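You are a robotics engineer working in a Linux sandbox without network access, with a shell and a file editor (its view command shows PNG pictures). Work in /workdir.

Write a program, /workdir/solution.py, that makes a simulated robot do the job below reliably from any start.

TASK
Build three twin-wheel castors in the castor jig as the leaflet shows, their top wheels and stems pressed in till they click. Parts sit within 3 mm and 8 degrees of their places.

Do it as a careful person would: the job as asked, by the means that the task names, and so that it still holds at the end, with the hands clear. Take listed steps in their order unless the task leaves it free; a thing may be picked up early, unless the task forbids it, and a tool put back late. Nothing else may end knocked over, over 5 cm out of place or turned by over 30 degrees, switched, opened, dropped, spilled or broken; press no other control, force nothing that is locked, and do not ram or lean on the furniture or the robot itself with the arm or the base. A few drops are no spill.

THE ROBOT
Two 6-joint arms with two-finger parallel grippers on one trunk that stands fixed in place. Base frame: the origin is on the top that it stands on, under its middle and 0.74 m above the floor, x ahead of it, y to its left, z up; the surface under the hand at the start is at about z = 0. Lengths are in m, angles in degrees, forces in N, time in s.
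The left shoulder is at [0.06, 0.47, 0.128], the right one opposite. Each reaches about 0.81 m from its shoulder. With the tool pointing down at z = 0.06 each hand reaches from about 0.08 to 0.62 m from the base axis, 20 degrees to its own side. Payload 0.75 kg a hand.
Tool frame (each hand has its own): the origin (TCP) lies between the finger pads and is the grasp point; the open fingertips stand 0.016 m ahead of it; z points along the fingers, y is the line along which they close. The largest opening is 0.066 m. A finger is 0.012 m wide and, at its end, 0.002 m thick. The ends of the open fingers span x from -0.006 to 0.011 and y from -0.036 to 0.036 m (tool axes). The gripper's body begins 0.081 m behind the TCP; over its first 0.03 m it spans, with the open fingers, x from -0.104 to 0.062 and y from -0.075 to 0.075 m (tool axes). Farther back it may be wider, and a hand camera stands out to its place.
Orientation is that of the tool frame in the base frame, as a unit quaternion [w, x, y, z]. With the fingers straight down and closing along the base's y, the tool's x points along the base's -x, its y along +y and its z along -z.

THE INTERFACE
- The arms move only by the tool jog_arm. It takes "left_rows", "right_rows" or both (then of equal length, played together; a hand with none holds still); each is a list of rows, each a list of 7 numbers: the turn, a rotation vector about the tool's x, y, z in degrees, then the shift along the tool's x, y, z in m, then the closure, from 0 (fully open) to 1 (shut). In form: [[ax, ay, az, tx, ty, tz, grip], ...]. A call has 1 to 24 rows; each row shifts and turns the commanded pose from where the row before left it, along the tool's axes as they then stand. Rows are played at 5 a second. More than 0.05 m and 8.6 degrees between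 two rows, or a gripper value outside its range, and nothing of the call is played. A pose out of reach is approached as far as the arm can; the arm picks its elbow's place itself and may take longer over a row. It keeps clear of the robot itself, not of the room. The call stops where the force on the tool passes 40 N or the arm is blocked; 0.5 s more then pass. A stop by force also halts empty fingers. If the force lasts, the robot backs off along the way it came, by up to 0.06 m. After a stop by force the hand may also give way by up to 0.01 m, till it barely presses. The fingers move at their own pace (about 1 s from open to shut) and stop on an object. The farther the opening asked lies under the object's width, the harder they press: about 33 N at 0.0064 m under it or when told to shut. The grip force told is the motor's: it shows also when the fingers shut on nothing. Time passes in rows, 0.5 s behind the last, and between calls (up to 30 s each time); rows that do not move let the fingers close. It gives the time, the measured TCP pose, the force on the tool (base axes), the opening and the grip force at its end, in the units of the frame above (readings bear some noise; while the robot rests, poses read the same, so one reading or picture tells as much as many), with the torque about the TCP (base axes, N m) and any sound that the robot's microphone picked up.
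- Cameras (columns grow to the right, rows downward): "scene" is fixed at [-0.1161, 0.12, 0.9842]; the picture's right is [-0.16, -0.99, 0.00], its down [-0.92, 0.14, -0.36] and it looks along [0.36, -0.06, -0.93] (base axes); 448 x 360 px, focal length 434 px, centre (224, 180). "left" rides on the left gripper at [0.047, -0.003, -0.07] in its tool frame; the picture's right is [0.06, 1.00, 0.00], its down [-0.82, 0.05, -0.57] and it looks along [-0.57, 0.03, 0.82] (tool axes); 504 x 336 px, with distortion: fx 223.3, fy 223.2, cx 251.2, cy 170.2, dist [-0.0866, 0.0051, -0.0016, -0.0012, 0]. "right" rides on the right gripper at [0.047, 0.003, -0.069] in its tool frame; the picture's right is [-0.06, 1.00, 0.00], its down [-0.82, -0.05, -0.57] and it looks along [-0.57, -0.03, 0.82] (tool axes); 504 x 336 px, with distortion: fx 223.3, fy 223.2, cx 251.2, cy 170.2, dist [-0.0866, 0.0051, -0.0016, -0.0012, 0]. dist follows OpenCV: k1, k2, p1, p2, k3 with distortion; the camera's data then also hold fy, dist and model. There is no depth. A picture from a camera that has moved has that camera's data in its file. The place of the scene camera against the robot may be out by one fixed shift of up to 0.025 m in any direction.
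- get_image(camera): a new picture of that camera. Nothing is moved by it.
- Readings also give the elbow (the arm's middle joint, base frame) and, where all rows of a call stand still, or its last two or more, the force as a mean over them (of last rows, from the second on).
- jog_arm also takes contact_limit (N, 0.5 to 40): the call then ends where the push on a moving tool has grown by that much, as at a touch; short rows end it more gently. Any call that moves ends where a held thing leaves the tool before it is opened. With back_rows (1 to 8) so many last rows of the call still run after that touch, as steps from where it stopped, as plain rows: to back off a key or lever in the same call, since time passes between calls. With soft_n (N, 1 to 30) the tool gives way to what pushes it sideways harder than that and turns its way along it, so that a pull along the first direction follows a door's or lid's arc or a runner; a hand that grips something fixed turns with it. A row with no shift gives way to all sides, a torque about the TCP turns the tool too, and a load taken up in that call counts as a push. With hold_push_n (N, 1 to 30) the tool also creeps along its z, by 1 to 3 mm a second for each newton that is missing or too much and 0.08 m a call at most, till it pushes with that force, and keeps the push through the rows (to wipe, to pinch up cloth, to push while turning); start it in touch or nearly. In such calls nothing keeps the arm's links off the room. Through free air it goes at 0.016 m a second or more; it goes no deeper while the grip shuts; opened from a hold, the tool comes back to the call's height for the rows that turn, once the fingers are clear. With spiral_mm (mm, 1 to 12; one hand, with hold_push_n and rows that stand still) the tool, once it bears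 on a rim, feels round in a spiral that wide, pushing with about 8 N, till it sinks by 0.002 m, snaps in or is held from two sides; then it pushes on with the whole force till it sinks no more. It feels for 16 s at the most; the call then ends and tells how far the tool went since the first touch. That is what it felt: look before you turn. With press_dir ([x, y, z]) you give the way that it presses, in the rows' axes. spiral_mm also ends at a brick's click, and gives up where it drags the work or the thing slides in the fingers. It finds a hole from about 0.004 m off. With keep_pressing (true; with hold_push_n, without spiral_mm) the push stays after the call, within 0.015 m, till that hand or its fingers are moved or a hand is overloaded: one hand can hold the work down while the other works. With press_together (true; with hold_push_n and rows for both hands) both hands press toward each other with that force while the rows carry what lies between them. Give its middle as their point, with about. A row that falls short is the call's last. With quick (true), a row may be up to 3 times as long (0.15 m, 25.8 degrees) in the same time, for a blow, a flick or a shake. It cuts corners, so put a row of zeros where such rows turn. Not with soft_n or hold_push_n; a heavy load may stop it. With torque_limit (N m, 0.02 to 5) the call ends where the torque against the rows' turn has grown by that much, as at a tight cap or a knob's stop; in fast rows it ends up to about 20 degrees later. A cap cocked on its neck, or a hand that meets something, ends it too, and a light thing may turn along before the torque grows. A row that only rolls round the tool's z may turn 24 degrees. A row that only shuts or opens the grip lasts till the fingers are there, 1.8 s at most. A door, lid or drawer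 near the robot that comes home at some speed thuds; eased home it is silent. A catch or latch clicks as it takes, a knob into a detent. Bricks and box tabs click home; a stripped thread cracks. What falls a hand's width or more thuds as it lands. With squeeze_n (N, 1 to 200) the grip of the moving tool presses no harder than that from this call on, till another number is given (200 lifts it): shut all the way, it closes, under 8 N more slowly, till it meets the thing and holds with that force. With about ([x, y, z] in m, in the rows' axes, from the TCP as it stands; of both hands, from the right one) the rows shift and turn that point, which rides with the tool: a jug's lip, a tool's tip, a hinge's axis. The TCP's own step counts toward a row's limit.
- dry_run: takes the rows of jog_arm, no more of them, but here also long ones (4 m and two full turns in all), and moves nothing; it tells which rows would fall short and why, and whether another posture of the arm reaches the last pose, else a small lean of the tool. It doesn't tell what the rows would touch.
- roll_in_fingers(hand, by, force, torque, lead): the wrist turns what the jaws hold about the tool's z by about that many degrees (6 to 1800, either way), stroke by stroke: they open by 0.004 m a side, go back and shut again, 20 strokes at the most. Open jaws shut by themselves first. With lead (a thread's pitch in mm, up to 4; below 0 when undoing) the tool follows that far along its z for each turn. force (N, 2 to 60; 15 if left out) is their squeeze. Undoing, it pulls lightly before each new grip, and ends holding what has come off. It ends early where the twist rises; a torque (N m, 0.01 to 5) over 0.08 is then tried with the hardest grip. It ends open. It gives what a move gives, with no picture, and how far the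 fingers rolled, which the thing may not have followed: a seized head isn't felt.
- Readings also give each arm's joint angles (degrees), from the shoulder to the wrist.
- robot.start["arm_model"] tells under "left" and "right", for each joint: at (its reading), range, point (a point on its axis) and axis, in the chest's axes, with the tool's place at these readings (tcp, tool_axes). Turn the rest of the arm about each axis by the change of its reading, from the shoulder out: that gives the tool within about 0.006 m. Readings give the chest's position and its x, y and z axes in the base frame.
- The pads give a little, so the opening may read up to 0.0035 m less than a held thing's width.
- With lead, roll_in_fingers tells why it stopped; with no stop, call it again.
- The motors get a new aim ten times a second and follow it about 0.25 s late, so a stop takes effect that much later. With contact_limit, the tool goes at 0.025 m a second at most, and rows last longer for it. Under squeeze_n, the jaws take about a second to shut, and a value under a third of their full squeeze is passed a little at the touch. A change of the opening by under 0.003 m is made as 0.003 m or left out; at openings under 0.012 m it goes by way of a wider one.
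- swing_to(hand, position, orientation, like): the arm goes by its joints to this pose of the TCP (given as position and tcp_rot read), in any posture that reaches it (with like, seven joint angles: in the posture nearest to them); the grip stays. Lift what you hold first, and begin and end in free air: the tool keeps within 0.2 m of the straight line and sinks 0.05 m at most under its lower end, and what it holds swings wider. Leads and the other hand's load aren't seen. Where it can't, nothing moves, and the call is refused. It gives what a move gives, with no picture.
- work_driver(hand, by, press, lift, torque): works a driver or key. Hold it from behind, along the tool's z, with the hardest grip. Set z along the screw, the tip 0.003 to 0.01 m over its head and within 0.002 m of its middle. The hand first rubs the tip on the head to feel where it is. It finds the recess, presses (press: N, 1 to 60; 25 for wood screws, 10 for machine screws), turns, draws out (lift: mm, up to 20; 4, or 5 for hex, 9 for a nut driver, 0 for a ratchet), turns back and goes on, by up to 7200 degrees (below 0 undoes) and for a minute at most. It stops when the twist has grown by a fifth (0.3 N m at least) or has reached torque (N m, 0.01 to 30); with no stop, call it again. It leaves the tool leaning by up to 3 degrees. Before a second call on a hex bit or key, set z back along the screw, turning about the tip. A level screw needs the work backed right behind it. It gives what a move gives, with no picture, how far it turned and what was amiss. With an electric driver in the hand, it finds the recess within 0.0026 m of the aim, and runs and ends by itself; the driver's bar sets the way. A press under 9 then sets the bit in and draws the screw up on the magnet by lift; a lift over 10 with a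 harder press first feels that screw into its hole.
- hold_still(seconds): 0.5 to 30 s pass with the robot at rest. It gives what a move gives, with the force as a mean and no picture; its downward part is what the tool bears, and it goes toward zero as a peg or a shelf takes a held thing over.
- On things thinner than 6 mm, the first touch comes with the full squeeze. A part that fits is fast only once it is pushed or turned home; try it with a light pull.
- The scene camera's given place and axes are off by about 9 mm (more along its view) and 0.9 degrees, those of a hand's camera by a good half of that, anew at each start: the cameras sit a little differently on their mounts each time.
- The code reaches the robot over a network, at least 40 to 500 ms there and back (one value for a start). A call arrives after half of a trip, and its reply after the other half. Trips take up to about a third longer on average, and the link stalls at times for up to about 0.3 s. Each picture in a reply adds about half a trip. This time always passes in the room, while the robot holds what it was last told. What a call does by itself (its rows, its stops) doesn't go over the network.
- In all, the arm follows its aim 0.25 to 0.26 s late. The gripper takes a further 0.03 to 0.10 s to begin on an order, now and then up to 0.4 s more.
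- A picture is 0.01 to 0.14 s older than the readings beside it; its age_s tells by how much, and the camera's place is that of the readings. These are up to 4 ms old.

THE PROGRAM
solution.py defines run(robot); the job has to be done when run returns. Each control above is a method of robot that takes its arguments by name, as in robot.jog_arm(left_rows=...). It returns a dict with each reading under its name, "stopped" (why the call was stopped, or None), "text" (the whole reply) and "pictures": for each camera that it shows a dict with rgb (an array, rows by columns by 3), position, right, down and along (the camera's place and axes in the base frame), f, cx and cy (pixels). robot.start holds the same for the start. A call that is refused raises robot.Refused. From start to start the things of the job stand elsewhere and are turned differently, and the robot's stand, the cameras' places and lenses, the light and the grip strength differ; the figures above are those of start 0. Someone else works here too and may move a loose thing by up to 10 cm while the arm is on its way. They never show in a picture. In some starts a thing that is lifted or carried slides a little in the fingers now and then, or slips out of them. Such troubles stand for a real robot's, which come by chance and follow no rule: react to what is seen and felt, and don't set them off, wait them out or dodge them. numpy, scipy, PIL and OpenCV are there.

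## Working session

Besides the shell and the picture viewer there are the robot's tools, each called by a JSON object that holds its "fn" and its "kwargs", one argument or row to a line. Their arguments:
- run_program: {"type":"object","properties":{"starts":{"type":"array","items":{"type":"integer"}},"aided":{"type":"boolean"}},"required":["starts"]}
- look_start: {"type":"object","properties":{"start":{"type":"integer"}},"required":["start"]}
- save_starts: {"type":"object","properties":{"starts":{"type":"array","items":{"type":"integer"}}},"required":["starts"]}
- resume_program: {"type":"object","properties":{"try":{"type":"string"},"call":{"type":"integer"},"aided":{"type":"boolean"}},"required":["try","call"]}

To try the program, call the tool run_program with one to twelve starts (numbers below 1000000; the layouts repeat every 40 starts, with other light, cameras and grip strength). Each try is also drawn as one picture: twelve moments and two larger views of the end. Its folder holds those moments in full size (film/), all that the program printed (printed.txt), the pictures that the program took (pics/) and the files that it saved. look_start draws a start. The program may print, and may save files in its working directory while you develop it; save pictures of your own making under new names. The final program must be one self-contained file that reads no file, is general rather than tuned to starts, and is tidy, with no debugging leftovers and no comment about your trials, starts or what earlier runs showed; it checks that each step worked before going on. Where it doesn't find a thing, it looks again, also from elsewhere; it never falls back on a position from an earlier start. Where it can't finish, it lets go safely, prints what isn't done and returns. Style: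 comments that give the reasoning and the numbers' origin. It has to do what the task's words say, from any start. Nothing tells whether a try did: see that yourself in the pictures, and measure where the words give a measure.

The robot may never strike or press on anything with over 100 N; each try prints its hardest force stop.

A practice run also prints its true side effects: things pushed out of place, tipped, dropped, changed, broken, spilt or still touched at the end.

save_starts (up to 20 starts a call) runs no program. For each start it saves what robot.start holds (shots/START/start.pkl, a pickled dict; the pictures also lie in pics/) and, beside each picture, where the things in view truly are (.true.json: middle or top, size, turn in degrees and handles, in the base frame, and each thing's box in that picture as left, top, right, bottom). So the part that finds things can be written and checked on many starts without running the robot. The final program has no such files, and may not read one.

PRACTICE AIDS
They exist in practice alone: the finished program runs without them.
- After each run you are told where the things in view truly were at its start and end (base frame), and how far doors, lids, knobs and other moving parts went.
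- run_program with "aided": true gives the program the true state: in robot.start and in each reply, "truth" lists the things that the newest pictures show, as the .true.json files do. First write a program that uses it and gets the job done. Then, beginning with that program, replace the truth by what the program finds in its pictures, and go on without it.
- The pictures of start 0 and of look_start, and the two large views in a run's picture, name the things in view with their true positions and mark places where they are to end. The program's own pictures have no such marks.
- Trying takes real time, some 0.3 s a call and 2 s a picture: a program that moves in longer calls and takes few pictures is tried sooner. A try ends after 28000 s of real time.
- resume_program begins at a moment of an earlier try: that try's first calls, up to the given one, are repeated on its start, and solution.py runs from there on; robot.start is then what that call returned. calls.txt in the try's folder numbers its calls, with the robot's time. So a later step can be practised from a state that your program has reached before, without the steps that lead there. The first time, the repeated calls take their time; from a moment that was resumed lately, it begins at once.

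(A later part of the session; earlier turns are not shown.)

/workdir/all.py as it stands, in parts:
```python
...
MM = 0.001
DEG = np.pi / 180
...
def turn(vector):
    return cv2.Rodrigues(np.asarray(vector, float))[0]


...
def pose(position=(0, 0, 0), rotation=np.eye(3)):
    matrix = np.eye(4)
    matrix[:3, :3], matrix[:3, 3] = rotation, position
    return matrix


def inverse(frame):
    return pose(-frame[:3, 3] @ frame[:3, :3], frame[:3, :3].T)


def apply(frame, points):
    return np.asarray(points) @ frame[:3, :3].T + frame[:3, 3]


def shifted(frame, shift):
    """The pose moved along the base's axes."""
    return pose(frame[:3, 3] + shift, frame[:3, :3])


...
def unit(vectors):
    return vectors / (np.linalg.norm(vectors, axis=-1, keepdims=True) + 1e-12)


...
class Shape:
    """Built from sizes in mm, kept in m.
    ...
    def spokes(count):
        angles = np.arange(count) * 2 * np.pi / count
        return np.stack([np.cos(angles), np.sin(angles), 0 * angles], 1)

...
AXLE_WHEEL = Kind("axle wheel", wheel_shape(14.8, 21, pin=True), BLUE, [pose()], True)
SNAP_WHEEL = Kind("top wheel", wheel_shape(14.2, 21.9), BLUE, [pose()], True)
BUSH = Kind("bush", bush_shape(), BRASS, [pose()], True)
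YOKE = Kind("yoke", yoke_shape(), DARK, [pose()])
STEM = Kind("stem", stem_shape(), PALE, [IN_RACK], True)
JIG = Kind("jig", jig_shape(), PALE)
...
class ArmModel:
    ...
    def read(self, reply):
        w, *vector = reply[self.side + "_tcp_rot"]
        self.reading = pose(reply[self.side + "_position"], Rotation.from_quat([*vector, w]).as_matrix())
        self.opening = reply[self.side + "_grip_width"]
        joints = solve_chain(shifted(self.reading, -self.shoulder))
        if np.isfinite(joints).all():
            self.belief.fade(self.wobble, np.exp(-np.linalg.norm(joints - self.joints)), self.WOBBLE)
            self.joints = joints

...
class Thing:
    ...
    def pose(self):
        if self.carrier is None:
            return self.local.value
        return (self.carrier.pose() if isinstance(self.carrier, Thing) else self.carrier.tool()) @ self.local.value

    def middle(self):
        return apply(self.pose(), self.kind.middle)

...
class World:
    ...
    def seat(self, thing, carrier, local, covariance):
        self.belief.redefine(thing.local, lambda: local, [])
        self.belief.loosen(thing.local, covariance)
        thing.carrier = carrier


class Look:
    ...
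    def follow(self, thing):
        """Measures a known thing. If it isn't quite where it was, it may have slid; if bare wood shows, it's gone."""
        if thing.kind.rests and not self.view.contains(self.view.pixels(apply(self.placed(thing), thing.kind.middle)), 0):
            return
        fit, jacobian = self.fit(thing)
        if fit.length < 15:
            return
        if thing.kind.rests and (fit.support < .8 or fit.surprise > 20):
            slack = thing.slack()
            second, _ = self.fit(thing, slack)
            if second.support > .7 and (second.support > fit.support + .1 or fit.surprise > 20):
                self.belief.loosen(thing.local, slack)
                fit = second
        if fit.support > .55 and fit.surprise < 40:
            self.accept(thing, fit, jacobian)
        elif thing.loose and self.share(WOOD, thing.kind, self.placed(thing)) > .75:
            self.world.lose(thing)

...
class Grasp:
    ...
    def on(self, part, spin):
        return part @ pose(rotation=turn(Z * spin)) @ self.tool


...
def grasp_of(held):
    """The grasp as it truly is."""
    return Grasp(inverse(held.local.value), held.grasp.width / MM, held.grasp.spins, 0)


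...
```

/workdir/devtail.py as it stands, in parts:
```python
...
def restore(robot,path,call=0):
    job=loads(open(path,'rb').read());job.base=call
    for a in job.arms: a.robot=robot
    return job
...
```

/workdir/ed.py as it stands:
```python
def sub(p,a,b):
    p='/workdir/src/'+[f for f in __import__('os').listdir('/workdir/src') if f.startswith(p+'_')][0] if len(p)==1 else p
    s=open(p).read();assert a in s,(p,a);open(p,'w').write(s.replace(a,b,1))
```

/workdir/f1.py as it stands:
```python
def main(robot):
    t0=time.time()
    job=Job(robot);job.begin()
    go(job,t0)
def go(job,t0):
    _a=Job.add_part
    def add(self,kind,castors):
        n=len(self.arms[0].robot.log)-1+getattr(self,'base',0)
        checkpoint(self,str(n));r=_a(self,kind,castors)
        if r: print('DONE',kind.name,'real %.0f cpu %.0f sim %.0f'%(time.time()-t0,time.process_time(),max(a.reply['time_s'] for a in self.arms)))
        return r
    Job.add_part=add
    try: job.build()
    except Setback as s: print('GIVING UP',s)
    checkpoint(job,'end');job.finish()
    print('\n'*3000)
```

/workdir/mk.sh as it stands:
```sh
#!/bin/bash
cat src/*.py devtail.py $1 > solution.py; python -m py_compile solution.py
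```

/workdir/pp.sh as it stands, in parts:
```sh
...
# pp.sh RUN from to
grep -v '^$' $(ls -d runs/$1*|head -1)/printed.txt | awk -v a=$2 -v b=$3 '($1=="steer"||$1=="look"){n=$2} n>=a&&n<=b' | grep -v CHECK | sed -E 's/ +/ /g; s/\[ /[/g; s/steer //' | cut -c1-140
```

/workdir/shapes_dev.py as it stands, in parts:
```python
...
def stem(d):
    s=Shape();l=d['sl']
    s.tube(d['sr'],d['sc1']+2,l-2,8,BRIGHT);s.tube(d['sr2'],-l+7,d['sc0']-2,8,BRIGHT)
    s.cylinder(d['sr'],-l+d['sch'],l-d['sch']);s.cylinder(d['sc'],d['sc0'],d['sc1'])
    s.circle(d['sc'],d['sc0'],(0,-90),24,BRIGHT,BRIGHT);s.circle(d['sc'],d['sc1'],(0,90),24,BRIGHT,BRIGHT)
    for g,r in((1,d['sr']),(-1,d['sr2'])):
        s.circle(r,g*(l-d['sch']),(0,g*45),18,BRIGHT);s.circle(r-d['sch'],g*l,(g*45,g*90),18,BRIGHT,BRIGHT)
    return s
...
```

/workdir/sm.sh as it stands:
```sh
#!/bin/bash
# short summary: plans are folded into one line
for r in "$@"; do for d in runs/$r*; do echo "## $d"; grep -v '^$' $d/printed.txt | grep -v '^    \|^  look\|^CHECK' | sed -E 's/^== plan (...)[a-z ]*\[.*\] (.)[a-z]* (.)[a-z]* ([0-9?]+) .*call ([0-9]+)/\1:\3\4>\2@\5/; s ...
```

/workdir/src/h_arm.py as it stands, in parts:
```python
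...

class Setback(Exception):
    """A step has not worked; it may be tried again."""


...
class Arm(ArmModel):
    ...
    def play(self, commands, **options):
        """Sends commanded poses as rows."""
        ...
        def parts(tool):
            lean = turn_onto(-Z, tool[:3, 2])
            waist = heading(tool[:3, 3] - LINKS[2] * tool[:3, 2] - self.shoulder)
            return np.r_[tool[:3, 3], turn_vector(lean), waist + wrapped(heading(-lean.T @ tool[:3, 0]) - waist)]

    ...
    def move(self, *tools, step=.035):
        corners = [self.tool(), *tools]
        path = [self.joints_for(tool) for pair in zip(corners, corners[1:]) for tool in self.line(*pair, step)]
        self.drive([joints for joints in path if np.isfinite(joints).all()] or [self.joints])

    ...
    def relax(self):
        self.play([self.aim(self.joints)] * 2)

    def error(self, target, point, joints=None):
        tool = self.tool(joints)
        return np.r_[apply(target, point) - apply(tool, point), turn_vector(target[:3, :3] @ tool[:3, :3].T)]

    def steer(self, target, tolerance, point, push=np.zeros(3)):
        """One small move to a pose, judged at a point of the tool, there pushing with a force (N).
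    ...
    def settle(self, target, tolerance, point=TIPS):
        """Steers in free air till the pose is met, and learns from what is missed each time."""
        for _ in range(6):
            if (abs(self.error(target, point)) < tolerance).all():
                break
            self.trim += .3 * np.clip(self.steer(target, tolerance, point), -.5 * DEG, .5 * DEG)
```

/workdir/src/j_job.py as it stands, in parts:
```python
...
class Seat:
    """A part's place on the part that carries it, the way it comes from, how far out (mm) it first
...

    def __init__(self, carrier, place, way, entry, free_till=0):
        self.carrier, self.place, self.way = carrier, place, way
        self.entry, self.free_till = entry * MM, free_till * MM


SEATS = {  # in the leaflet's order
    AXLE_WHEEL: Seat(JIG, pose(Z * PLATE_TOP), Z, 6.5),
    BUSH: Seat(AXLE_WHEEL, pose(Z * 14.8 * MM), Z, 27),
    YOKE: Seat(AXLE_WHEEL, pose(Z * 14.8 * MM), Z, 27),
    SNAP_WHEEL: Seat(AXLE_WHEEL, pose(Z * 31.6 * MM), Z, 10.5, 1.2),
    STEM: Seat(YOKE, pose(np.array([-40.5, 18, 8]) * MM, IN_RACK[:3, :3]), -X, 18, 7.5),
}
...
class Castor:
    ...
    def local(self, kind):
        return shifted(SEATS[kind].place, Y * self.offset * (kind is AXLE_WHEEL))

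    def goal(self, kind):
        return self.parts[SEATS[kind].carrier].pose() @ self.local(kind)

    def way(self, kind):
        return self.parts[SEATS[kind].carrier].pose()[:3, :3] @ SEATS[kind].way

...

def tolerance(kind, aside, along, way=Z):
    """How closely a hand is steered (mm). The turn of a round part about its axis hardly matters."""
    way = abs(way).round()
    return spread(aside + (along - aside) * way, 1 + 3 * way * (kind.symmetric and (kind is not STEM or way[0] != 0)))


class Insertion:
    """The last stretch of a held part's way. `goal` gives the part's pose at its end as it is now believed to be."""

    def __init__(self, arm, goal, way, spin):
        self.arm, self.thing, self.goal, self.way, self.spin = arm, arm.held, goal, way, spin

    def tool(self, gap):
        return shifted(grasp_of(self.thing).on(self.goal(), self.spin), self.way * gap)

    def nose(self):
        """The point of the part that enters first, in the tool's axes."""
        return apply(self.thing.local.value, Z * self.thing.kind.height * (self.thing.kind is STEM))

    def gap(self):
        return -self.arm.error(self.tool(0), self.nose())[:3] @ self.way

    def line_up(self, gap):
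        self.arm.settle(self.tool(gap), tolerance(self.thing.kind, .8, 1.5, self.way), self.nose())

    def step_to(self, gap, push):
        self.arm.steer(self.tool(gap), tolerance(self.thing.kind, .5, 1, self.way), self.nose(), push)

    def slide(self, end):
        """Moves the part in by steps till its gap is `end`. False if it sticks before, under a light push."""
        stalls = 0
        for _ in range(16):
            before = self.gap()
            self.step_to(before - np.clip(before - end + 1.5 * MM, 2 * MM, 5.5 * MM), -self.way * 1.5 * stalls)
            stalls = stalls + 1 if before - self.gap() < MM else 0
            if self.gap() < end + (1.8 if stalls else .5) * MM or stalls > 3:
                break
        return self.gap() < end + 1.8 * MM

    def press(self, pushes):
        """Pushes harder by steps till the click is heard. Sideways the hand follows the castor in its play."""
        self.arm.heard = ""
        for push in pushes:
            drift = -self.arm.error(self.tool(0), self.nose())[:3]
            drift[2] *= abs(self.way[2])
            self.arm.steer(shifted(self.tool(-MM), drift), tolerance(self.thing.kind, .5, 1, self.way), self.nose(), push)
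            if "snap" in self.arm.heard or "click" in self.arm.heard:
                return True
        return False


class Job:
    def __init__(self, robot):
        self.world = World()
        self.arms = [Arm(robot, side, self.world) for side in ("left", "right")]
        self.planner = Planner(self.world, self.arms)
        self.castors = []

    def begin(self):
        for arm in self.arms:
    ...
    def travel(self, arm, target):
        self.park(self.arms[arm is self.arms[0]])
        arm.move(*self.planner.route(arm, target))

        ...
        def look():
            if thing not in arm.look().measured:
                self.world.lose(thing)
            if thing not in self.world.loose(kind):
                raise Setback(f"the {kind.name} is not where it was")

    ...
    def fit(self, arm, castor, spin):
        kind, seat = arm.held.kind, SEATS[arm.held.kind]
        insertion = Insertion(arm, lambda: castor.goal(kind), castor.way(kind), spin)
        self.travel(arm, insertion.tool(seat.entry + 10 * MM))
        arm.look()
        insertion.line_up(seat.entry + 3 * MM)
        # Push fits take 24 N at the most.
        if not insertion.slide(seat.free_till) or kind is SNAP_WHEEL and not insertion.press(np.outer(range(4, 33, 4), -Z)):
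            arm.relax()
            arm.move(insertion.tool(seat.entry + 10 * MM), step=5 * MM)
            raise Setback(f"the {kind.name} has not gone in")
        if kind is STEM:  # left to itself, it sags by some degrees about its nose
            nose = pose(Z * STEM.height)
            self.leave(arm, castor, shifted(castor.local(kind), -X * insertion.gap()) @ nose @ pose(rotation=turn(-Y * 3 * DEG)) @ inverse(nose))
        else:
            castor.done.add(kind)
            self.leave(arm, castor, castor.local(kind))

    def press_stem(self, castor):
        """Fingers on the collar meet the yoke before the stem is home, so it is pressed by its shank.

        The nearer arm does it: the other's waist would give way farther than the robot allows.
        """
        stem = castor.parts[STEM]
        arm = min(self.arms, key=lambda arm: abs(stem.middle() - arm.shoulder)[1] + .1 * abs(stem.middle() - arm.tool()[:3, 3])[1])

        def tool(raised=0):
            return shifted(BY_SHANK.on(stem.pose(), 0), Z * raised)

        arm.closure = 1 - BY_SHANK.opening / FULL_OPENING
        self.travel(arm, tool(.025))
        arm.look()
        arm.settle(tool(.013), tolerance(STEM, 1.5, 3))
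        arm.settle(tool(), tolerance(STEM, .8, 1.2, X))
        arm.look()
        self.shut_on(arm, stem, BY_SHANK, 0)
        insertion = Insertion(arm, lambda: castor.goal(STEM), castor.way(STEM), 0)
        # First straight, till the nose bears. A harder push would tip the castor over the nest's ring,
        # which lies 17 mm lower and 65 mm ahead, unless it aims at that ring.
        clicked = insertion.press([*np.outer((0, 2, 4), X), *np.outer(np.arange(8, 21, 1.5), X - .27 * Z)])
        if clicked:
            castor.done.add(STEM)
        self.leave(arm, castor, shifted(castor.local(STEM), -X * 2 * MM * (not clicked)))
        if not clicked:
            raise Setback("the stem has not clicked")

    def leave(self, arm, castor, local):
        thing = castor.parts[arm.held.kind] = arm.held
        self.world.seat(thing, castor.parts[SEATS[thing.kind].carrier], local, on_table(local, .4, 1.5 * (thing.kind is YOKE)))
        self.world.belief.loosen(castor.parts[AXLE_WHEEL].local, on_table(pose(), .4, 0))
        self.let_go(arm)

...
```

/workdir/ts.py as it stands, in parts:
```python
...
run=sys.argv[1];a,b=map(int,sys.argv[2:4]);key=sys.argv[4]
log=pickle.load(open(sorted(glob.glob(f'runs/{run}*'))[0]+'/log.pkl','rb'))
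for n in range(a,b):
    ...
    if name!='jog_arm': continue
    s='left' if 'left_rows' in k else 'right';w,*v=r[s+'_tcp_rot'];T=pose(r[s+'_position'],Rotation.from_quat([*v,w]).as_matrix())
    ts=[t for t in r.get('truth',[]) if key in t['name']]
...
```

View /workdir/v/a.png

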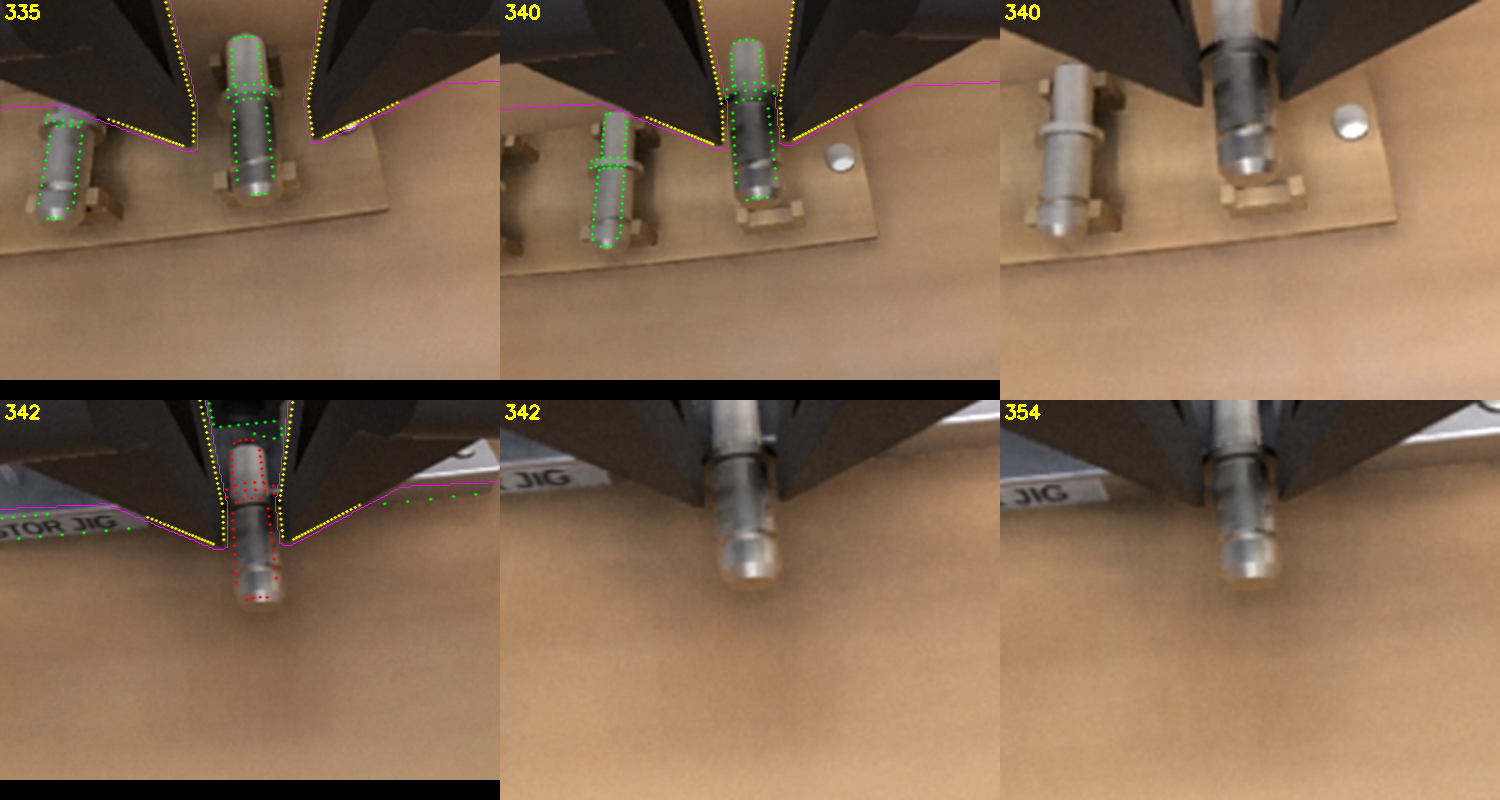

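```bash
cd /workdir && cat > tp.py <<'EOF'
# steer lines with the true stem and yoke beside them: tp.py RUN from to nestx nesty
import sys,pickle,glob,re,numpy as np
run=sys.argv[1];a,b=map(int,sys.argv[2:4]);c=np.array(list(map(float,sys.argv[4:6]))+[0]);d=sorted(glob.glob(f'runs/{run}*'))[0]
log=pickle.load(open(d+'/log.pkl','rb'));L={}
for l in open(d+'/printed.txt'):
    m=re.match(r' +steer (\d+) (\[.*?\]) (\d*) push (\d+) (\[.*?\])',l)
    if m: L[int(m[1])]=re.sub(' +',' ',m[2])+' F'+m[4]+' '+str(np.round(eval(m[5])).astype(int))
for n in range(a,min(b,len(log))):
    name,k,r=log[n]
    if name!='jog_arm': continue
    s='left' if 'left_rows' in k else 'right';o=''
    for key,off in(('stem',[-40,18,34]),('yoke',[-13,0,35]),('snap',[0,0,52])):
        for t in r.get('truth') or []:
            p=np.array(t['centre'])*1000-c-off
            if key in t['name'] and np.linalg.norm(p[:2])<38: o+=' | %d %d %d'%tuple(p.round())+(' y%d t%d'%(t['yaw']+90,t['tilt']-90) if key=='stem' else ' y%d'%(t['yaw']+90) if key=='yoke' else ' t%d'%t['tilt'])
    print(n,'w%.1f'%(r[s+'_grip_width']*1000),L.get(n,''),o,r.get('heard') or '',(r['stopped'] or '')[:30])
EOF
python tp.py 020_start2 351 400 305 -186; python tp.py 020_start2 452 474 305 -186; python tp.py 020_start2 484 515 305 -101; grep -h held runs/020*/printed.txt | grep -E '[ \[-]([2-9]|1[0-9])\.[0-9]? .*\]' | cut -c1-120
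```

```text
351 w14.5 [-0.2 -0.2 0.2 -0.8 -0.1 -0.4] F0 [-4 -5  1]  | -22 1 0 y-2 t0 | 1 1 0 y0 | 1 1 0 t0  
352 w14.5 [-0. 0.4 0.2 0.2 -0.2 -0.2] F0 [-2 -3  1]  | -16 2 0 y-2 t0 | 1 1 0 y0 | 1 1 0 t0  
353 w14.5 [ 0. 1.5 0.3 1.5 -0.1 0.1] F0 [-3 -2  3]  | -11 2 0 y-1 t0 | 1 1 0 y-3 | 1 1 0 t0  
354 w14.5 [-0.7 1.1 0.3 1.6 -0.7 0.2] F0 [-3 -2  3]  | -7 2 0 y-1 t1 | 1 1 0 y-3 | 1 1 0 t0  
355 w14.5   | -7 3 0 y-1 t1 | 1 1 0 y-3 | 1 1 0 t0  
356 w27.5   | -7 3 -2 y-1 t8 | 1 1 0 y-3 | 1 1 0 t0  
357 w27.5   | -7 3 -2 y-1 t8 | 1 1 0 y-3 | 1 1 0 t0  
359 w22.4   | -7 3 -2 y-1 t8 | 1 1 0 y-3 | 1 1 0 t0  
361 w22.4 [-0. 1.5 0.2 0.3 0.1 0.6] F0 [0 2 4]  | -7 3 -2 y-1 t8 | 1 1 0 y-3 | 1 1 0 t0  
362 w22.4 [-0.3 -0.1 -0.4 -0.1 0.3 0.5] F0 [1 3 3]  | -7 3 -2 y-1 t8 | 1 1 0 y-3 | 1 1 0 t0  
363 w22.4 [ 1.1 -0.3 1.7 2.2 -0.2 -0.3] F0 [2 2 4]  | -7 3 -2 y-1 t8 | 1 1 0 y-3 | 1 1 0 t0  
364 w22.4 [-0.4 0.3 -0.4 2.3 0.3 -0.7] F0 [-1  2  4]  | -7 3 -2 y-1 t8 | 1 1 0 y-3 | 1 1 0 t0  
366 w9.5   | -8 2 -2 y-3 t9 | 1 0 0 y-2 | 0 1 0 t1  
367 w9.5 [-0.9 0.3 0.4 -0. -0. 0.1] F0 [-6 -7 -1]  | -8 2 0 y-3 t6 | 1 0 0 y-2 | 1 1 0 t0  
368 w9.5 [ 2.2 1. 0.4 0.1 -0.1 0. ] F2 [-6 -8  0]  | -5 3 -1 y-3 t6 | 2 1 0 y-4 | 1 1 0 t0  
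369 w9.5 [ 1.1 0.9 -0.2 0.1 -0.4 -0.1] F4 [-11  -8  -1]  | -3 4 -1 y-3 t6 | 2 1 0 y-6 | 1 1 0 t0  
370 w9.5 [-0.6 0.4 -0.5 -0.2 -0. 0.4] F8 [-16 -12   5]  | -2 4 -1 y-3 t6 | 2 1 0 y-6 | 1 1 0 t0  
371 w9.5 [-0.7 0.2 -0.2 -0.2 -0.1 0. ] F10 [-15  -7   6]  | -2 4 -1 y-3 t6 | 2 1 0 y-6 | 1 1 0 t0  
372 w9.5 [-0.8 0.1 -0.3 -0.2 -0.1 0. ] F11 [-19  -9   7]  | -2 4 -1 y-3 t6 | 2 1 0 y-6 | 1 1 0 t0  
373 w9.5 [-0.8 -0. -0.4 -0.3 -0.1 0.1] F13 [-22 -12   6]  | -2 4 -1 y-3 t6 | 2 1 0 y-6 | 1 1 0 t0  
374 w9.5 [-0.6 0. -0.5 -0.2 -0.1 0.3] F15 [-22  -7   8]  | -2 4 -1 y-3 t6 | 2 1 0 y-6 | 1 1 0 t0  
375 w9.5 [-0.8 0.1 -0.5 -0.2 -0.1 0.4] F16 [-25 -12   9]  | -2 4 -1 y-3 t6 | 2 1 0 y-6 | 1 1 0 t0  
376 w9.5 [-0.8 -0. -0.6 -0.2 -0.1 0.3] F18 [-22  -6   8]  | -1 4 -1 y-3 t6 | 2 1 0 y-6 | 1 1 0 t0  
377 w9.5 [-0.9 0. -0.6 -0.2 -0.1 0.4] F19 [-25  -9   8]  | -1 4 -1 y-3 t5 | 2 1 0 y-6 | 1 1 0 t0  
378 w9.5 [-0.8 -0.3 -0.6 -0.2 -0.1 0.3] F21 [-30 -11   9]  | -1 4 -1 y-2 t5 | 2 1 0 y-6 | 1 1 0 t0  
379 w9.5   | -2 4 -1 y-2 t5 | 2 1 0 y-6 | 1 1 0 t0  
380 w22.4   | -2 4 -1 y-3 t6 | 1 1 0 y-5 | 1 1 0 t0  
381 w22.4   | -2 4 -1 y-3 t6 | 1 1 0 y-5 | 1 1 0 t0  
383 w22.4   | -2 4 -1 y-3 t6 | 1 1 0 y-5 | 1 1 0 t0  
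385 w22.4 [ 0.4 -0.5 -0.4 0.1 0. -0.3] F0 [2 1 3]  | -2 4 -1 y-3 t6 | 1 1 0 y-5 | 1 1 0 t0  
386 w22.4 [ 0.1 -0.4 1. -0.9 0.2 0.2] F0 [1 1 4]  | -2 4 -1 y-3 t6 | 1 1 0 y-5 | 1 1 0 t0  
387 w22.4 [-1.2 -0.4 -1. -1.2 0.3 0.3] F0 [-1 -4  2]  | -2 4 -1 y-3 t6 | 1 1 0 y-5 | 1 1 0 t0  
388 w22.4 [ 0.2 0.7 1. -0.7 -0.1 0.5] F0 [ 5  7 -2]  | -2 4 -1 y-3 t6 | 1 1 0 y-5 | 1 1 0 t0  
389 w22.4 [-0.1 -0.2 -0.8 -1.1 0.1 0.6] F0 [-1 -1  2]  | -2 4 -1 y-3 t6 | 1 1 0 y-5 | 1 1 0 t0  
390 w22.4 [ 0.2 0.2 0.3 -0.9 -0.1 0.6] F0 [ 6  7 -2]  | -2 4 -1 y-3 t6 | 1 1 0 y-5 | 1 1 0 t0  
392 w9.5   | -2 4 -1 y-4 t6 | 1 1 0 y-6 | 1 1 0 t0  
393 w9.5 [-0.8 0.2 0. -0.8 -0. 0.5] F0 [7 7 0]  | -2 4 -1 y-4 t6 | 1 1 0 y-6 | 1 1 0 t0  
394 w9.5 [-1. -0.1 0. 0. -0.1 0.1] F2 [ 3 10  0]  | -2 5 -1 y-5 t6 | 1 1 0 y-6 | 1 1 0 t0  
395 w9.5 [-0.8 0.2 -0.1 0. -0.1 0.3] F4 [-12  -9   2]  | -2 4 -1 y-4 t6 | 1 1 0 y-6 | 1 1 0 t0  
396 w9.5 [-0.9 0.1 -0.2 0. 0. 0.3] F8 [-14  -7   5]  | -2 4 -1 y-4 t6 | 1 1 0 y-6 | 1 1 0 t0  
397 w9.5 [-0.9 -0.1 -0.4 0. 0. -0. ] F10 [-17 -10   6]  | -2 4 -1 y-4 t7 | 1 1 0 y-6 | 1 1 0 t0  
398 w9.5 [-0.7 0.4 -0.3 -0.1 0. 0.1] F11 [-19 -10   7]  | -2 4 -1 y-4 t7 | 1 1 0 y-6 | 1 1 0 t0  
399 w9.5 [-0.9 0.3 -0.5 -0.1 0. 0.5] F13 [-20  -9   8]  | -2 4 -1 y-4 t7 | 1 1 0 y-6 | 1 1 0 t0  
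452 w22.4   | -2 4 -1 y-2 t6 | 1 1 0 y-4 | 1 1 0 t0  
453 w22.4   | -2 4 -1 y-2 t6 | 1 1 0 y-4 | 1 1 0 t0  
455 w22.4   | -2 4 -1 y-2 t6 | 1 1 0 y-4 | 1 1 0 t0  
457 w22.4 [-0.1 -0.2 0.2 0.1 0.1 -0.3] F0 [2 1 3]  | -2 4 -1 y-2 t6 | 1 1 0 y-4 | 1 1 0 t0  
458 w22.4 [-1.1 0.1 -0.7 -0.8 0.3 0.3] F0 [3 1 4]  | -2 4 -1 y-2 t6 | 1 1 0 y-4 | 1 1 0 t0  
460 w9.5   | -2 3 -1 y-3 t6 | 1 1 0 y-4 | 0 1 0 t0  
461 w9.5 [-1.2 -0.1 0. -1.4 0.1 0.4] F0 [-3 -3  2]  | -2 3 -1 y-3 t6 | 1 1 0 y-4 | 0 1 0 t0  
462 w9.5 [ 0.1 0.9 0.2 0.1 -0.1 0.4] F2 [ 3 10 -2]  | -1 4 -1 y-3 t6 | 1 1 0 y-5 | 1 1 0 t0  
463 w9.5 [ 0.9 -0.2 0.6 -0.1 -0. -0.2] F4 [-10 -10   1]  | 1 4 0 y-4 t6 | 1 1 1 y-6 | -1 0 0 t2  
464 w9.5 [-0.6 0.3 0.5 -0.1 -0.1 0. ] F8 [-13  -6   4]  | 1 4 -1 y-4 t6 | 1 1 1 y-6 | 0 0 0 t2  
465 w9.5 [-0.5 0.4 0.2 -0.1 -0.1 0.5] F10 [-19 -10   4]  | 1 4 -1 y-3 t6 | 1 1 1 y-6 | 0 0 0 t2  
466 w9.5 [-0.7 -0. 0.1 -0.2 -0. 0.2] F11 [-15  -5   7]  | 2 4 -1 y-4 t6 | 1 1 1 y-6 | 0 0 0 t2  
467 w9.5 [-0.8 0.3 -0.1 -0.2 -0.1 0.5] F13 [-20  -8   6]  | 2 4 -1 y-3 t6 | 2 1 1 y-6 | 0 0 0 t1  
468 w9.5 [ 0.8 -0.2 -0.3 -0.2 -0.1 0.3] F15 [-22 -10   6]  | 3 4 -1 y-4 t5 | 2 1 0 y-6 | 0 1 0 t1 snap 
469 w9.5   | 2 4 -1 y-4 t5 | 1 1 1 y-5 | -1 1 0 t2  
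470 w22.4   | 2 3 0 y-4 t1 | 1 1 0 y-4 | 1 1 0 t0  
471 w22.4   | 2 3 0 y-4 t1 | 1 1 0 y-4 | 1 1 0 t0  
473 w28.4   | 2 3 0 y-4 t1 | 1 1 0 y-4 | 1 1 0 t0  
484 w14.5 [-0.1 0.1 -0. 1.3 -0.5 -0.7] F0 [-2 -1  4]  | -16 0 -1 y-1 t1 | 1 0 0 y0 | 0 0 0 t0  
485 w14.5 [-4.4 1.5 -0.4 2. 0.1 0.4] F0 [-4 -5  2]  | -15 1 -1 y0 t0 | 2 0 0 y-1 | 1 1 0 t0  
486 w14.5 [-5.3 1.9 -0.6 2.2 0.1 0.5] F0 [-6 -4  3]  | -15 1 -1 y1 t1 | 2 0 0 y-1 | 1 1 0 t0  
487 w14.5 [ 3.5 -0.9 0.7 -0. -0.5 -0.2] F1 [-6 -9 -2]  | -6 -1 0 y0 t2 | 2 -1 0 y3 | 1 1 0 t0  
488 w14.5   | -6 -1 0 y0 t2 | 2 -1 0 y3 | 1 1 0 t0  
489 w27.5   | -6 -2 -1 y5 t7 | 1 -1 0 y3 | 1 1 0 t0  
490 w27.5   | -6 -2 -1 y5 t7 | 1 -1 0 y3 | 1 1 0 t0  
492 w22.4   | -6 -2 -1 y5 t7 | 1 -1 0 y3 | 1 1 0 t0  
494 w22.4 [ 0.3 -0. 1.4 -0.1 -0.6 0.3] F0 [0 2 3]  | -6 -2 -1 y5 t7 | 1 -1 0 y3 | 1 1 0 t0  
495 w22.4 [-0.3 -1.1 0.8 -0.9 -0.1 0.4] F0 [0 2 4]  | -6 -2 -1 y5 t7 | 1 -1 0 y3 | 1 1 0 t0  
496 w22.4 [-0.9 -0.4 -2.1 -0.7 0.1 0.5] F0 [-1  0  2]  | -6 -2 -1 y5 t7 | 1 -1 0 y3 | 1 1 0 t0  
497 w22.4 [ 0.6 -0.6 -0.6 -0.7 -0.3 0.6] F0 [ 2  4 -4]  | -6 -2 -1 y5 t7 | 1 -1 0 y3 | 1 1 0 t0  
499 w9.5   | -6 -1 -1 y3 t7 | 1 0 0 y2 | 1 1 0 t0  
500 w9.5 [-0.4 -0.4 0.4 1.3 0.1 0.1] F0 [ 1  3 -2]  | -5 -1 0 y3 t4 | 1 0 0 y2 | 1 1 0 t0  
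501 w9.5 [ 2.2 -1. 0.5 0.1 -0.3 0. ] F2 [-7 -9 -1]  | -2 -2 1 y2 t4 | 1 -1 1 y2 | 0 0 0 t1  
502 w9.5 [ 0.8 1.1 0.5 -0. -0.1 0.2] F4 [-7 -5  0]  | 0 -1 1 y3 t4 | 2 -1 1 y1 | 1 0 0 t1  
503 w9.5 [-0.5 1.6 -0.3 -0. -0.2 0.2] F8 [-15 -10   2]  | 0 0 0 y2 t4 | 2 0 0 y-1 | 1 1 0 t0  
504 w9.5 [-0.4 0.5 -0.3 0.1 -0.2 0.1] F10 [-14  -6   3]  | 1 1 0 y2 t4 | 2 1 0 y-2 | 1 1 0 t0  
505 w9.5 [-0.6 0.6 -0.3 0.1 -0.2 -0.1] F11 [-18 -12   3]  | 1 2 0 y1 t3 | 2 1 0 y-2 | 1 1 0 t0  
506 w9.5 [-0.5 0.9 -0.3 0.1 -0.2 -0.1] F13 [-20 -12   4]  | 2 3 0 y1 t3 | 3 1 0 y-3 | 1 1 0 t1  
507 w9.7 [-0.3 1.1 -0.3 0.1 -0.2 -0.1] F15 [-22 -13   6]  | 2 3 0 y0 t3 | 2 2 1 y-4 | 1 2 0 t1  
508 w9.7 [-0.1 -0.4 -0.6 0.1 -0.2 -0.2] F16 [-22 -10   5]  | 2 3 0 y0 t3 | 3 2 1 y-4 | 1 2 0 t1  
509 w9.7 [-0.7 0. -0.8 -0. -0.1 -0.2] F18 [-26 -15   6]  | 2 3 0 y0 t3 | 3 2 0 y-4 | 1 1 0 t1  
510 w9.7 [-0.2 -0. -0.6 -0. -0.2 -0.2] F19 [-24  -6   9]  | 3 4 0 y0 t3 | 3 2 0 y-4 | 1 1 0 t0 snap 
511 w9.7   | 2 3 0 y0 t2 | 2 2 0 y-3 | 1 2 0 t1  
512 w22.4   | 1 3 0 y-2 t1 | 1 1 0 y-3 | 1 1 0 t0  
513 w22.4   | 1 3 0 y-2 t1 | 1 1 0 y-3 | 1 1 0 t0  
  look 340 right ji st st st* held [ 4.4  0.2 -8.6  0.2  8.8 -0.6] 14.4
  look 527 right ji st* st held [ 3.3  1.  -5.9  0.6  8.1  0.2] 14.3
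```

```bash
cd /workdir && python - <<'EOF'
from ed import sub
s=open('src/j_job.py').read()
a=s.index('class Insertion:');b=s.index('class Job:')
s=s[:a]+'''class Insertion:
    """The last stretch of a held part's way. `goal` gives the part's pose at its end as it is now believed to be."""

    def __init__(self, arm, goal, way, spin):
        self.arm, self.thing, self.goal, self.way, self.spin = arm, arm.held, goal, way, spin
        self.aside = np.zeros(3)

    def tool(self, gap):
        return shifted(grasp_of(self.thing).on(self.goal(), self.spin), self.way * gap + self.aside)

    def nose(self):
        """The point of the part that enters first, in the tool's axes."""
        return apply(self.thing.local.value, Z * self.thing.kind.height * (self.thing.kind is STEM))

    def offset(self):
        return -self.arm.error(self.tool(0), self.nose())[:3]

    def gap(self):
        return self.offset() @ self.way

    def line_up(self, gap):
        self.arm.settle(self.tool(gap), tolerance(self.thing.kind, .8, 1.5, self.way), self.nose())

    def step_to(self, gap, push):
        self.arm.steer(self.tool(gap), tolerance(self.thing.kind, .5, 1, self.way), self.nose(), push)

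    def slide(self, end, patience=3):
        """Moves the part in by steps till its gap is `end`. False if it sticks before, under a light push."""
        stalls = 0
        for _ in range(16):
            before = self.gap()
            self.step_to(before - np.clip(before - end + 1.5 * MM, 2 * MM, 5.5 * MM), -self.way * 1.5 * stalls)
            stalls = stalls + 1 if before - self.gap() < MM else 0
            if self.gap() < end + (1.8 if stalls else .5) * MM or stalls > patience:
                break
        return self.gap() < end + 1.8 * MM

    def enter(self, seat):
        """A part that bears on a rim doesn't slide sideways in so soft an arm. So it is drawn back for each
        new aim: twice straight at the place, then all round it."""
        across = unit(np.cross(self.way, Y))
        for spoke in [0 * X] * 2 + list(Shape.spokes(5)):
            self.aside = 1.3 * MM * (spoke[0] * across + spoke[1] * Y)
            self.line_up(seat.entry + 3 * MM)
            if self.slide(seat.free_till, seat.patience):
                return True
            self.arm.relax()
            self.arm.move(self.tool(seat.entry + 3 * MM), step=5 * MM)
        return False

    def press(self, pushes):
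        """Pushes harder by steps till the click is heard."""
        self.arm.heard = ""
        for push in pushes:
            self.step_to(self.gap() - MM, push)
            if "snap" in self.arm.heard or "click" in self.arm.heard:
                return True
        return False


'''+s[b:]
open('src/j_job.py','w').write(s)
sub('j','''entry, free_till=0):
        self.carrier, self.place, self.way = carrier, place, way''','''entry, free_till=0, patience=3):
        self.carrier, self.place, self.way, self.patience = carrier, place, way, patience''')
sub('j','YOKE: Seat(AXLE_WHEEL, pose(Z * 14.8 * MM), Z, 27)','YOKE: Seat(AXLE_WHEEL, pose(Z * 14.8 * MM), Z, 16.5)')
sub('j','-X, 18, 7.5),','-X, 18, 7.5, patience=1),')
sub('j','''        self.travel(arm, insertion.tool(seat.entry + 10 * MM))
        arm.look()
        insertion.line_up(seat.entry + 3 * MM)
        # Push fits take 24 N at the most.
        if not insertion.slide(seat.free_till) or kind is SNAP_WHEEL and not insertion.press(np.outer(range(4, 33, 4), -Z)):
            arm.relax()
            arm.move(insertion.tool(seat.entry + 10 * MM), step=5 * MM)
            raise Setback(f"the {kind.name} has not gone in")
        if kind is STEM:  # left to itself, it sags by some degrees about its nose
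            nose = pose(Z * STEM.height)
            self.leave(arm, castor, shifted(castor.local(kind), -X * insertion.gap()) @ nose @ pose(rotation=turn(-Y * 3 * DEG)) @ inverse(nose))
''','''        clear = SEATS[BUSH if kind is YOKE else kind].entry + 10 * MM
        self.travel(arm, insertion.tool(clear))
        arm.look()
        if kind is YOKE:  # it passes the pin with 3 mm to spare before it meets the bush
            arm.settle(insertion.tool(clear - 8 * MM), tolerance(kind, 1.5, 3), insertion.nose())
        # Push fits take 24 N at the most.
        if not insertion.enter(seat) or kind is SNAP_WHEEL and not insertion.press(np.outer(range(4, 33, 4), -Z)):
            arm.relax()
            arm.move(insertion.tool(clear), step=5 * MM)
            raise Setback(f"the {kind.name} has not gone in")
        if kind is STEM:
            self.leave(arm, castor, sagging_stem(insertion.gap()))
''')
sub('j','''        insertion = Insertion(arm, lambda: castor.goal(STEM), castor.way(STEM), 0)
        # First straight, till the nose bears. A harder push would tip the castor over the nest's ring,
        # which lies 17 mm lower and 65 mm ahead, unless it aims at that ring.
        clicked = insertion.press([*np.outer((0, 2, 4), X), *np.outer(np.arange(8, 21, 1.5), X - .27 * Z)])
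        if clicked:
            castor.done.add(STEM)
        self.leave(arm, castor, shifted(castor.local(STEM), -X * 2 * MM * (not clicked)))
        if not clicked:
            raise Setback("the stem has not clicked")
''','''        # It is steered by the jig, not by the yoke, since its collar has to pass between the jig's posts.
        insertion = Insertion(arm, lambda: castor.ideal(STEM), -self.world.jig.pose()[:3, 0], 0)
        insertion.line_up(max(insertion.gap(), 3 * MM))
        # First straight, till the nose bears. A harder push would tip the castor over the nest's ring,
        # which lies 17 mm lower and 65 mm ahead, unless it aims at that ring.
        hardest = min(28, WAIST_TORQUE / abs(stem.middle() - arm.shoulder)[1])
        if not insertion.press([*np.outer((1, 2, 4), X), *np.outer(np.linspace(7, hardest, 11), X - .27 * Z)]):
            self.leave(arm, castor, sagging_stem(2 * MM))
            raise Setback("the stem has not clicked")
        castor.done.add(STEM)
        insertion.line_up(insertion.gap() + 2 * MM)  # back to the middle of the castor's play
        self.leave(arm, castor, castor.local(STEM))
''')
sub('j','''    def way(self, kind):''','''    def ideal(self, kind):
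        """The part's pose if all that carries it stood in the middle of its play."""
        return self.parts[JIG].pose() if kind is JIG else self.ideal(SEATS[kind].carrier) @ self.local(kind)

    def way(self, kind):''')
sub('j','''def tolerance(kind''','''def sagging_stem(gap):
    """How an unpressed stem lies on its yoke: tail down, as far as the socket's 1.5 mm of play lets it."""
    inside = SEATS[STEM].entry - gap
    pivot = pose(Z * (STEM.height - inside / 2))
    return shifted(SEATS[STEM].place, -X * gap) @ pivot @ pose(rotation=turn(-Y * 1.5 * MM / inside)) @ inverse(pivot)


def tolerance(kind''')
sub('h','''

class Setback''','''WAIST_TORQUE = 10                                 # N m; at a lag of over 8 degrees the robot calls the arm blocked


class Setback''')
sub('g','''        fit, jacobian = self.fit(thing)
        if fit.length < 15:''','''        if thing.kind is STEM and thing.carrier:
            return
        fit, jacobian = self.fit(thing)
        if fit.length < 15:''')
EOF
sed -n 5,12p src/h_arm.py; grep CHECK runs/020_start2/printed.txt | tail -22 | head -4;  grep CHECK runs/020_start0/printed.txt | tail -12 | head -3
cat > r1.py <<'EOF'
def main(robot):
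    job=restore(robot,'/workdir/runs/RUN/ck_CALL.bin',CALL)
    go(job,time.time())
EOF
cat > rs.sh <<'EOF'
#!/bin/bash
# rs.sh RUNDIR CALL [extra.py]: build a solution that resumes from a checkpoint
(sed -n '/^def go/,$p' f1.py; sed "s/RUN/$1/; s/CALL/$2/g" ${3:-r1.py}) > _r.py; ./mk.sh _r.py
EOF
chmod +x rs.sh; ./rs.sh 020_start0 330
```

```text
# ---------------------------------------------------------------------------------------------

ROW_GRAIN = spread(.1, .01)                       # the robot rounds each row to this
STIFFNESS = np.array([80, 265, 220, 50, 55, 25])  # N m per radian, from the joints' lag under a known push
WAIST_TORQUE = 10                                 # N m; at a lag of over 8 degrees the robot calls the arm blocked


class Setback(Exception):
CHECKPOINT 337 call 337
CHECKPOINT 346 call 346
CHECKPOINT 358 call 358
CHECKPOINT 382 call 382
CHECKPOINT 313 call 313
CHECKPOINT 330 call 330
CHECKPOINT 340 call 340
```

{"fn": "resume_program", "kwargs": {
  "try": "020_start0",
  "call": 330,
  "aided": true
}}

```text
start 0: the program ran to its end; ended at 688 s after 152 calls; force stops 0; side effects: none; picture: runs/021_start0/film.png
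truly, at the start (base frame, m): axle wheel middle [0.135, 0.007, 0.021], turned -167.0 degrees; brass bush middle [0.218, -0.043, 0.008], turned 101.0 degrees; castor yoke middle [0.349, 0.171, 0.008], turned -78.0 degrees; axle wheel middle [0.373, 0.031, 0.021], turned -169.0 degrees; brass bush middle [0.14, 0.089, 0.008], turned 93.0 degrees; castor yoke middle [0.401, 0.266, 0.008], turned -125.0 degrees; axle wheel middle [0.245, 0.323, 0.021], turned 21.0 degrees; brass bush middle [0.217, 0.266, 0.008], turned 86.0 degrees; castor yoke middle [0.352, 0.425, 0.008], turned -111.0 degrees; snap wheel middle [0.374, -0.074, 0.008], turned 71.0 degrees; castor stem middle [0.237, -0.215, 0.021], turned -90.0 degrees; snap wheel middle [0.102, -0.23, 0.008], turned 166.0 degrees; castor stem middle [0.237, -0.261, 0.021], turned -90.0 degrees; snap wheel middle [0.351, -0.219, 0.008], turned -122.0 degrees; castor stem middle [0.237, -0.306, 0.021], turned -90.0 degrees; leaflet middle [0.586, 0.045, 0.133], turned -86.0 degrees
truly, at the end (base frame, m): axle wheel middle [0.305, -0.085, 0.033], turned -179.0 degrees; castor yoke middle [0.293, -0.086, 0.035], turned -90.0 degrees; castor yoke middle [0.293, -0.001, 0.035], turned -90.0 degrees; axle wheel middle [0.305, -0.001, 0.033], turned 8.0 degrees; castor yoke middle [0.293, 0.084, 0.035], turned -90.0 degrees; snap wheel middle [0.305, -0.085, 0.052], turned 103.0 degrees; castor stem middle [0.265, 0.017, 0.034], turned -91.0 degrees; snap wheel middle [0.305, -0.001, 0.052], turned 153.0 degrees; castor stem middle [0.265, 0.103, 0.034], turned -90.0 degrees; snap wheel middle [0.306, 0.085, 0.052], turned -105.0 degrees; castor stem middle [0.265, -0.068, 0.034], turned -90.0 degrees
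```

```bash
cd /workdir; ./sm.sh 021
```

```text
## runs/021_start0
ste:r0>r@1 ✓ ste:r0>m@53 ✓ ste:r0>l@100 ✓ 
```

```bash
cd /workdir && grep snap runs/021_start0/printed.txt | cut -c1-130; python tp.py 021_start0 60 98 305 -1 | cut -c1-125; ./mk.sh f1.py
```

```text
    steer 46 [-0.5  4.3 -0.3  0.5 -0.5  0.2] 012345 push 22 [-21.5, 1.8, 8.8] z 34.3 x 297.5 snap
    steer 92 [ 0.1  1.1 -1.2  0.5 -0.2 -0.4] 012345 push 14 [-19.0, 11.4, 5.3] z 33.4 x 294.0 snap
    steer 144 [ 0.8  0.9 -1.5  0.4 -0.2 -0.4] 012345 push 16 [-22.2, 9.5, 2.4] z 33.1 x 291.8 snap
61 w14.4   | -30 1 -1 y0 t0 | -1 0 0 y0 | 0 0 0 t0  
63 w14.4 [ 0.9 -0.7 -1.3 0.2 -0.2 -0.4] F0 [ 4 11 -3]  | -22 -1 -1 y-1 t1 | -1 0 0 y0 | 0 0 0 t0  
64 w14.4 [-0.2 -0.3 -0.9 0.2 0.1 -0.6] F0 [ 4 10 -4]  | -24 0 -1 y-1 t0 | -1 0 0 y0 | 0 0 0 t0  
65 w14.4 [-0.7 -1.1 -0.2 0.3 0.1 -0.6] F0 [ 4 12 -4]  | -24 -1 0 y-1 t0 | -1 0 0 y0 | 0 0 0 t0  
66 w14.4 [ 0.5 -1. 0.3 0.4 -0.2 -0.7] F0 [ 3  6 -3]  | -23 -1 0 y-1 t0 | -1 0 0 y0 | 0 0 0 t0  
67 w14.4 [ 0.4 -0.4 0.6 0.5 -0.3 0. ] F0 [ 3  7 -3]  | -22 0 1 y-1 t1 | -1 0 0 y0 | 0 0 0 t0  
68 w14.4 [ 0.1 1.4 -0.2 1.4 -0.6 -0.4] F0 [-3 -4  1]  | -17 1 0 y-1 t1 | 0 0 0 y-1 | 0 0 0 t0  
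69 w14.4 [-3.8 2.3 -0.9 1.8 -0.6 0. ] F0 [-1  2  3]  | -15 2 -1 y-1 t1 | 1 1 0 y-3 | 0 0 0 t0  
70 w14.4 [-5.1 2. -0.6 1.9 -0.4 0.1] F0 [ 1  7 -4]  | -15 2 -1 y-1 t1 | 1 1 0 y-2 | 0 0 0 t0  
71 w14.4 [ 3.6 -1.4 1. -0. -0.1 -0.6] F1 [ -7 -12  -1]  | -5 -1 1 y-1 t0 | 1 -1 0 y2 | 0 0 0 t0  
72 w14.4   | -5 -1 1 y-1 t0 | 1 -1 0 y1 | 0 0 0 t0  
73 w27.3   | -5 -1 -1 y-2 t5 | 0 -1 0 y1 | 0 0 0 t0  
74 w27.3   | -5 -1 -1 y-2 t5 | 0 -1 0 y1 | 0 0 0 t0  
76 w27.3   | -5 -1 -1 y-2 t5 | 0 -1 0 y1 | 0 0 0 t0  
77 w22.2   | -5 -1 -1 y-2 t5 | 0 -1 0 y1 | 0 0 0 t0  
79 w22.2 [ 0.2 0.3 0. 0.3 -0.6 -0.8] F0 [ 0 -2  4]  | -5 -1 -1 y-2 t5 | 0 -1 0 y1 | 0 0 0 t0  
80 w22.2 [-0.3 0.1 -0.3 0.6 0.4 -0.4] F0 [-2  1  3]  | -5 -1 -1 y-2 t5 | 0 -1 0 y1 | 0 0 0 t0  
82 w9.6   | -5 0 -1 y-1 t5 | 0 0 0 y0 | 0 0 0 t0  
83 w9.6 [ 2. -0.6 2.2 -2. -0.4 -0.2] F0 [ 4 -9 -4]  | -4 0 2 y0 t0 | 0 0 1 y0 | 0 0 0 t0  
84 w9.6 [-1.1 0.6 -0. -1.7 0.4 -0.2] F0 [-3  6  3]  | -6 2 1 y0 t-1 | 0 1 0 y-1 | 0 1 0 t0  
85 w9.6 [ 2.4 1.1 -0. -0.1 -0.1 0.3] F1 [-5 12  0]  | -3 2 0 y0 t0 | 1 1 0 y-2 | 1 1 0 t0  
86 w9.6 [ 1.9 0.6 0. 0.3 -0.1 -0.2] F2 [-8 13  1]  | 0 1 0 y0 t0 | 2 1 0 y-1 | 1 1 0 t0  
87 w9.6 [-0.5 -0.5 1.5 0.2 -0.1 -0.2] F4 [-9  9 -2]  | 0 0 2 y0 t0 | 2 0 1 y-1 | 1 0 0 t1  
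88 w9.6 [-0.7 -0.1 -1.2 0.2 -0.1 -0.2] F7 [-6 -1  9]  | 0 1 0 y-1 t2 | 2 0 0 y-1 | 1 0 0 t0  
89 w9.6 [-0.8 -0.1 -1.4 0.4 0. -0.4] F9 [-19  18   4]  | 0 1 0 y-1 t2 | 2 0 0 y-1 | 1 0 0 t0  
90 w9.3 [-0.5 0.2 -1.3 0.5 -0.1 -0.1] F10 [ -7 -11   3]  | 1 1 0 y0 t2 | 2 0 0 y-2 | 1 1 0 t0  
91 w9.3 [-0.7 0.3 -1.3 0.5 -0.1 -0.4] F12 [-12   1   1]  | 1 1 0 y-1 t2 | 2 0 0 y-2 | 1 1 0 t0  
92 w9.6 [ 0.1 1.1 -1.2 0.5 -0.2 -0.4] F14 [-19  11   5]  | 2 2 0 y-1 t3 | 2 0 0 y-2 | 1 1 0 t0 snap 
93 w9.6 [ 1.9 2.6 0. -0.2 1.4 1.1] F0 [-8 -6 -3]  | 2 2 2 y0 t1 | 3 2 1 y-1 | 2 2 0 t2  
94 w9.3 [-0.1 -0.7 -0.9 -0.2 0.2 -0.2] F0 [ 1 -2  5]  | 0 0 0 y-1 t2 | 1 0 0 y0 | 0 1 0 t0  
95 w9.3 [-0.1 -0.5 -0.6 -0. 0. -0.2] F0 [ 4 -8 -5]  | 0 0 0 y-1 t2 | 1 0 1 y0 | 0 1 0 t0  
96 w9.3   | 0 0 0 y-1 t2 | 1 0 0 y0 | 0 1 0 t0  
97 w22.5   | 0 0 0 y-1 t1 | 1 0 0 y0 | 0 0 0 t0  
```

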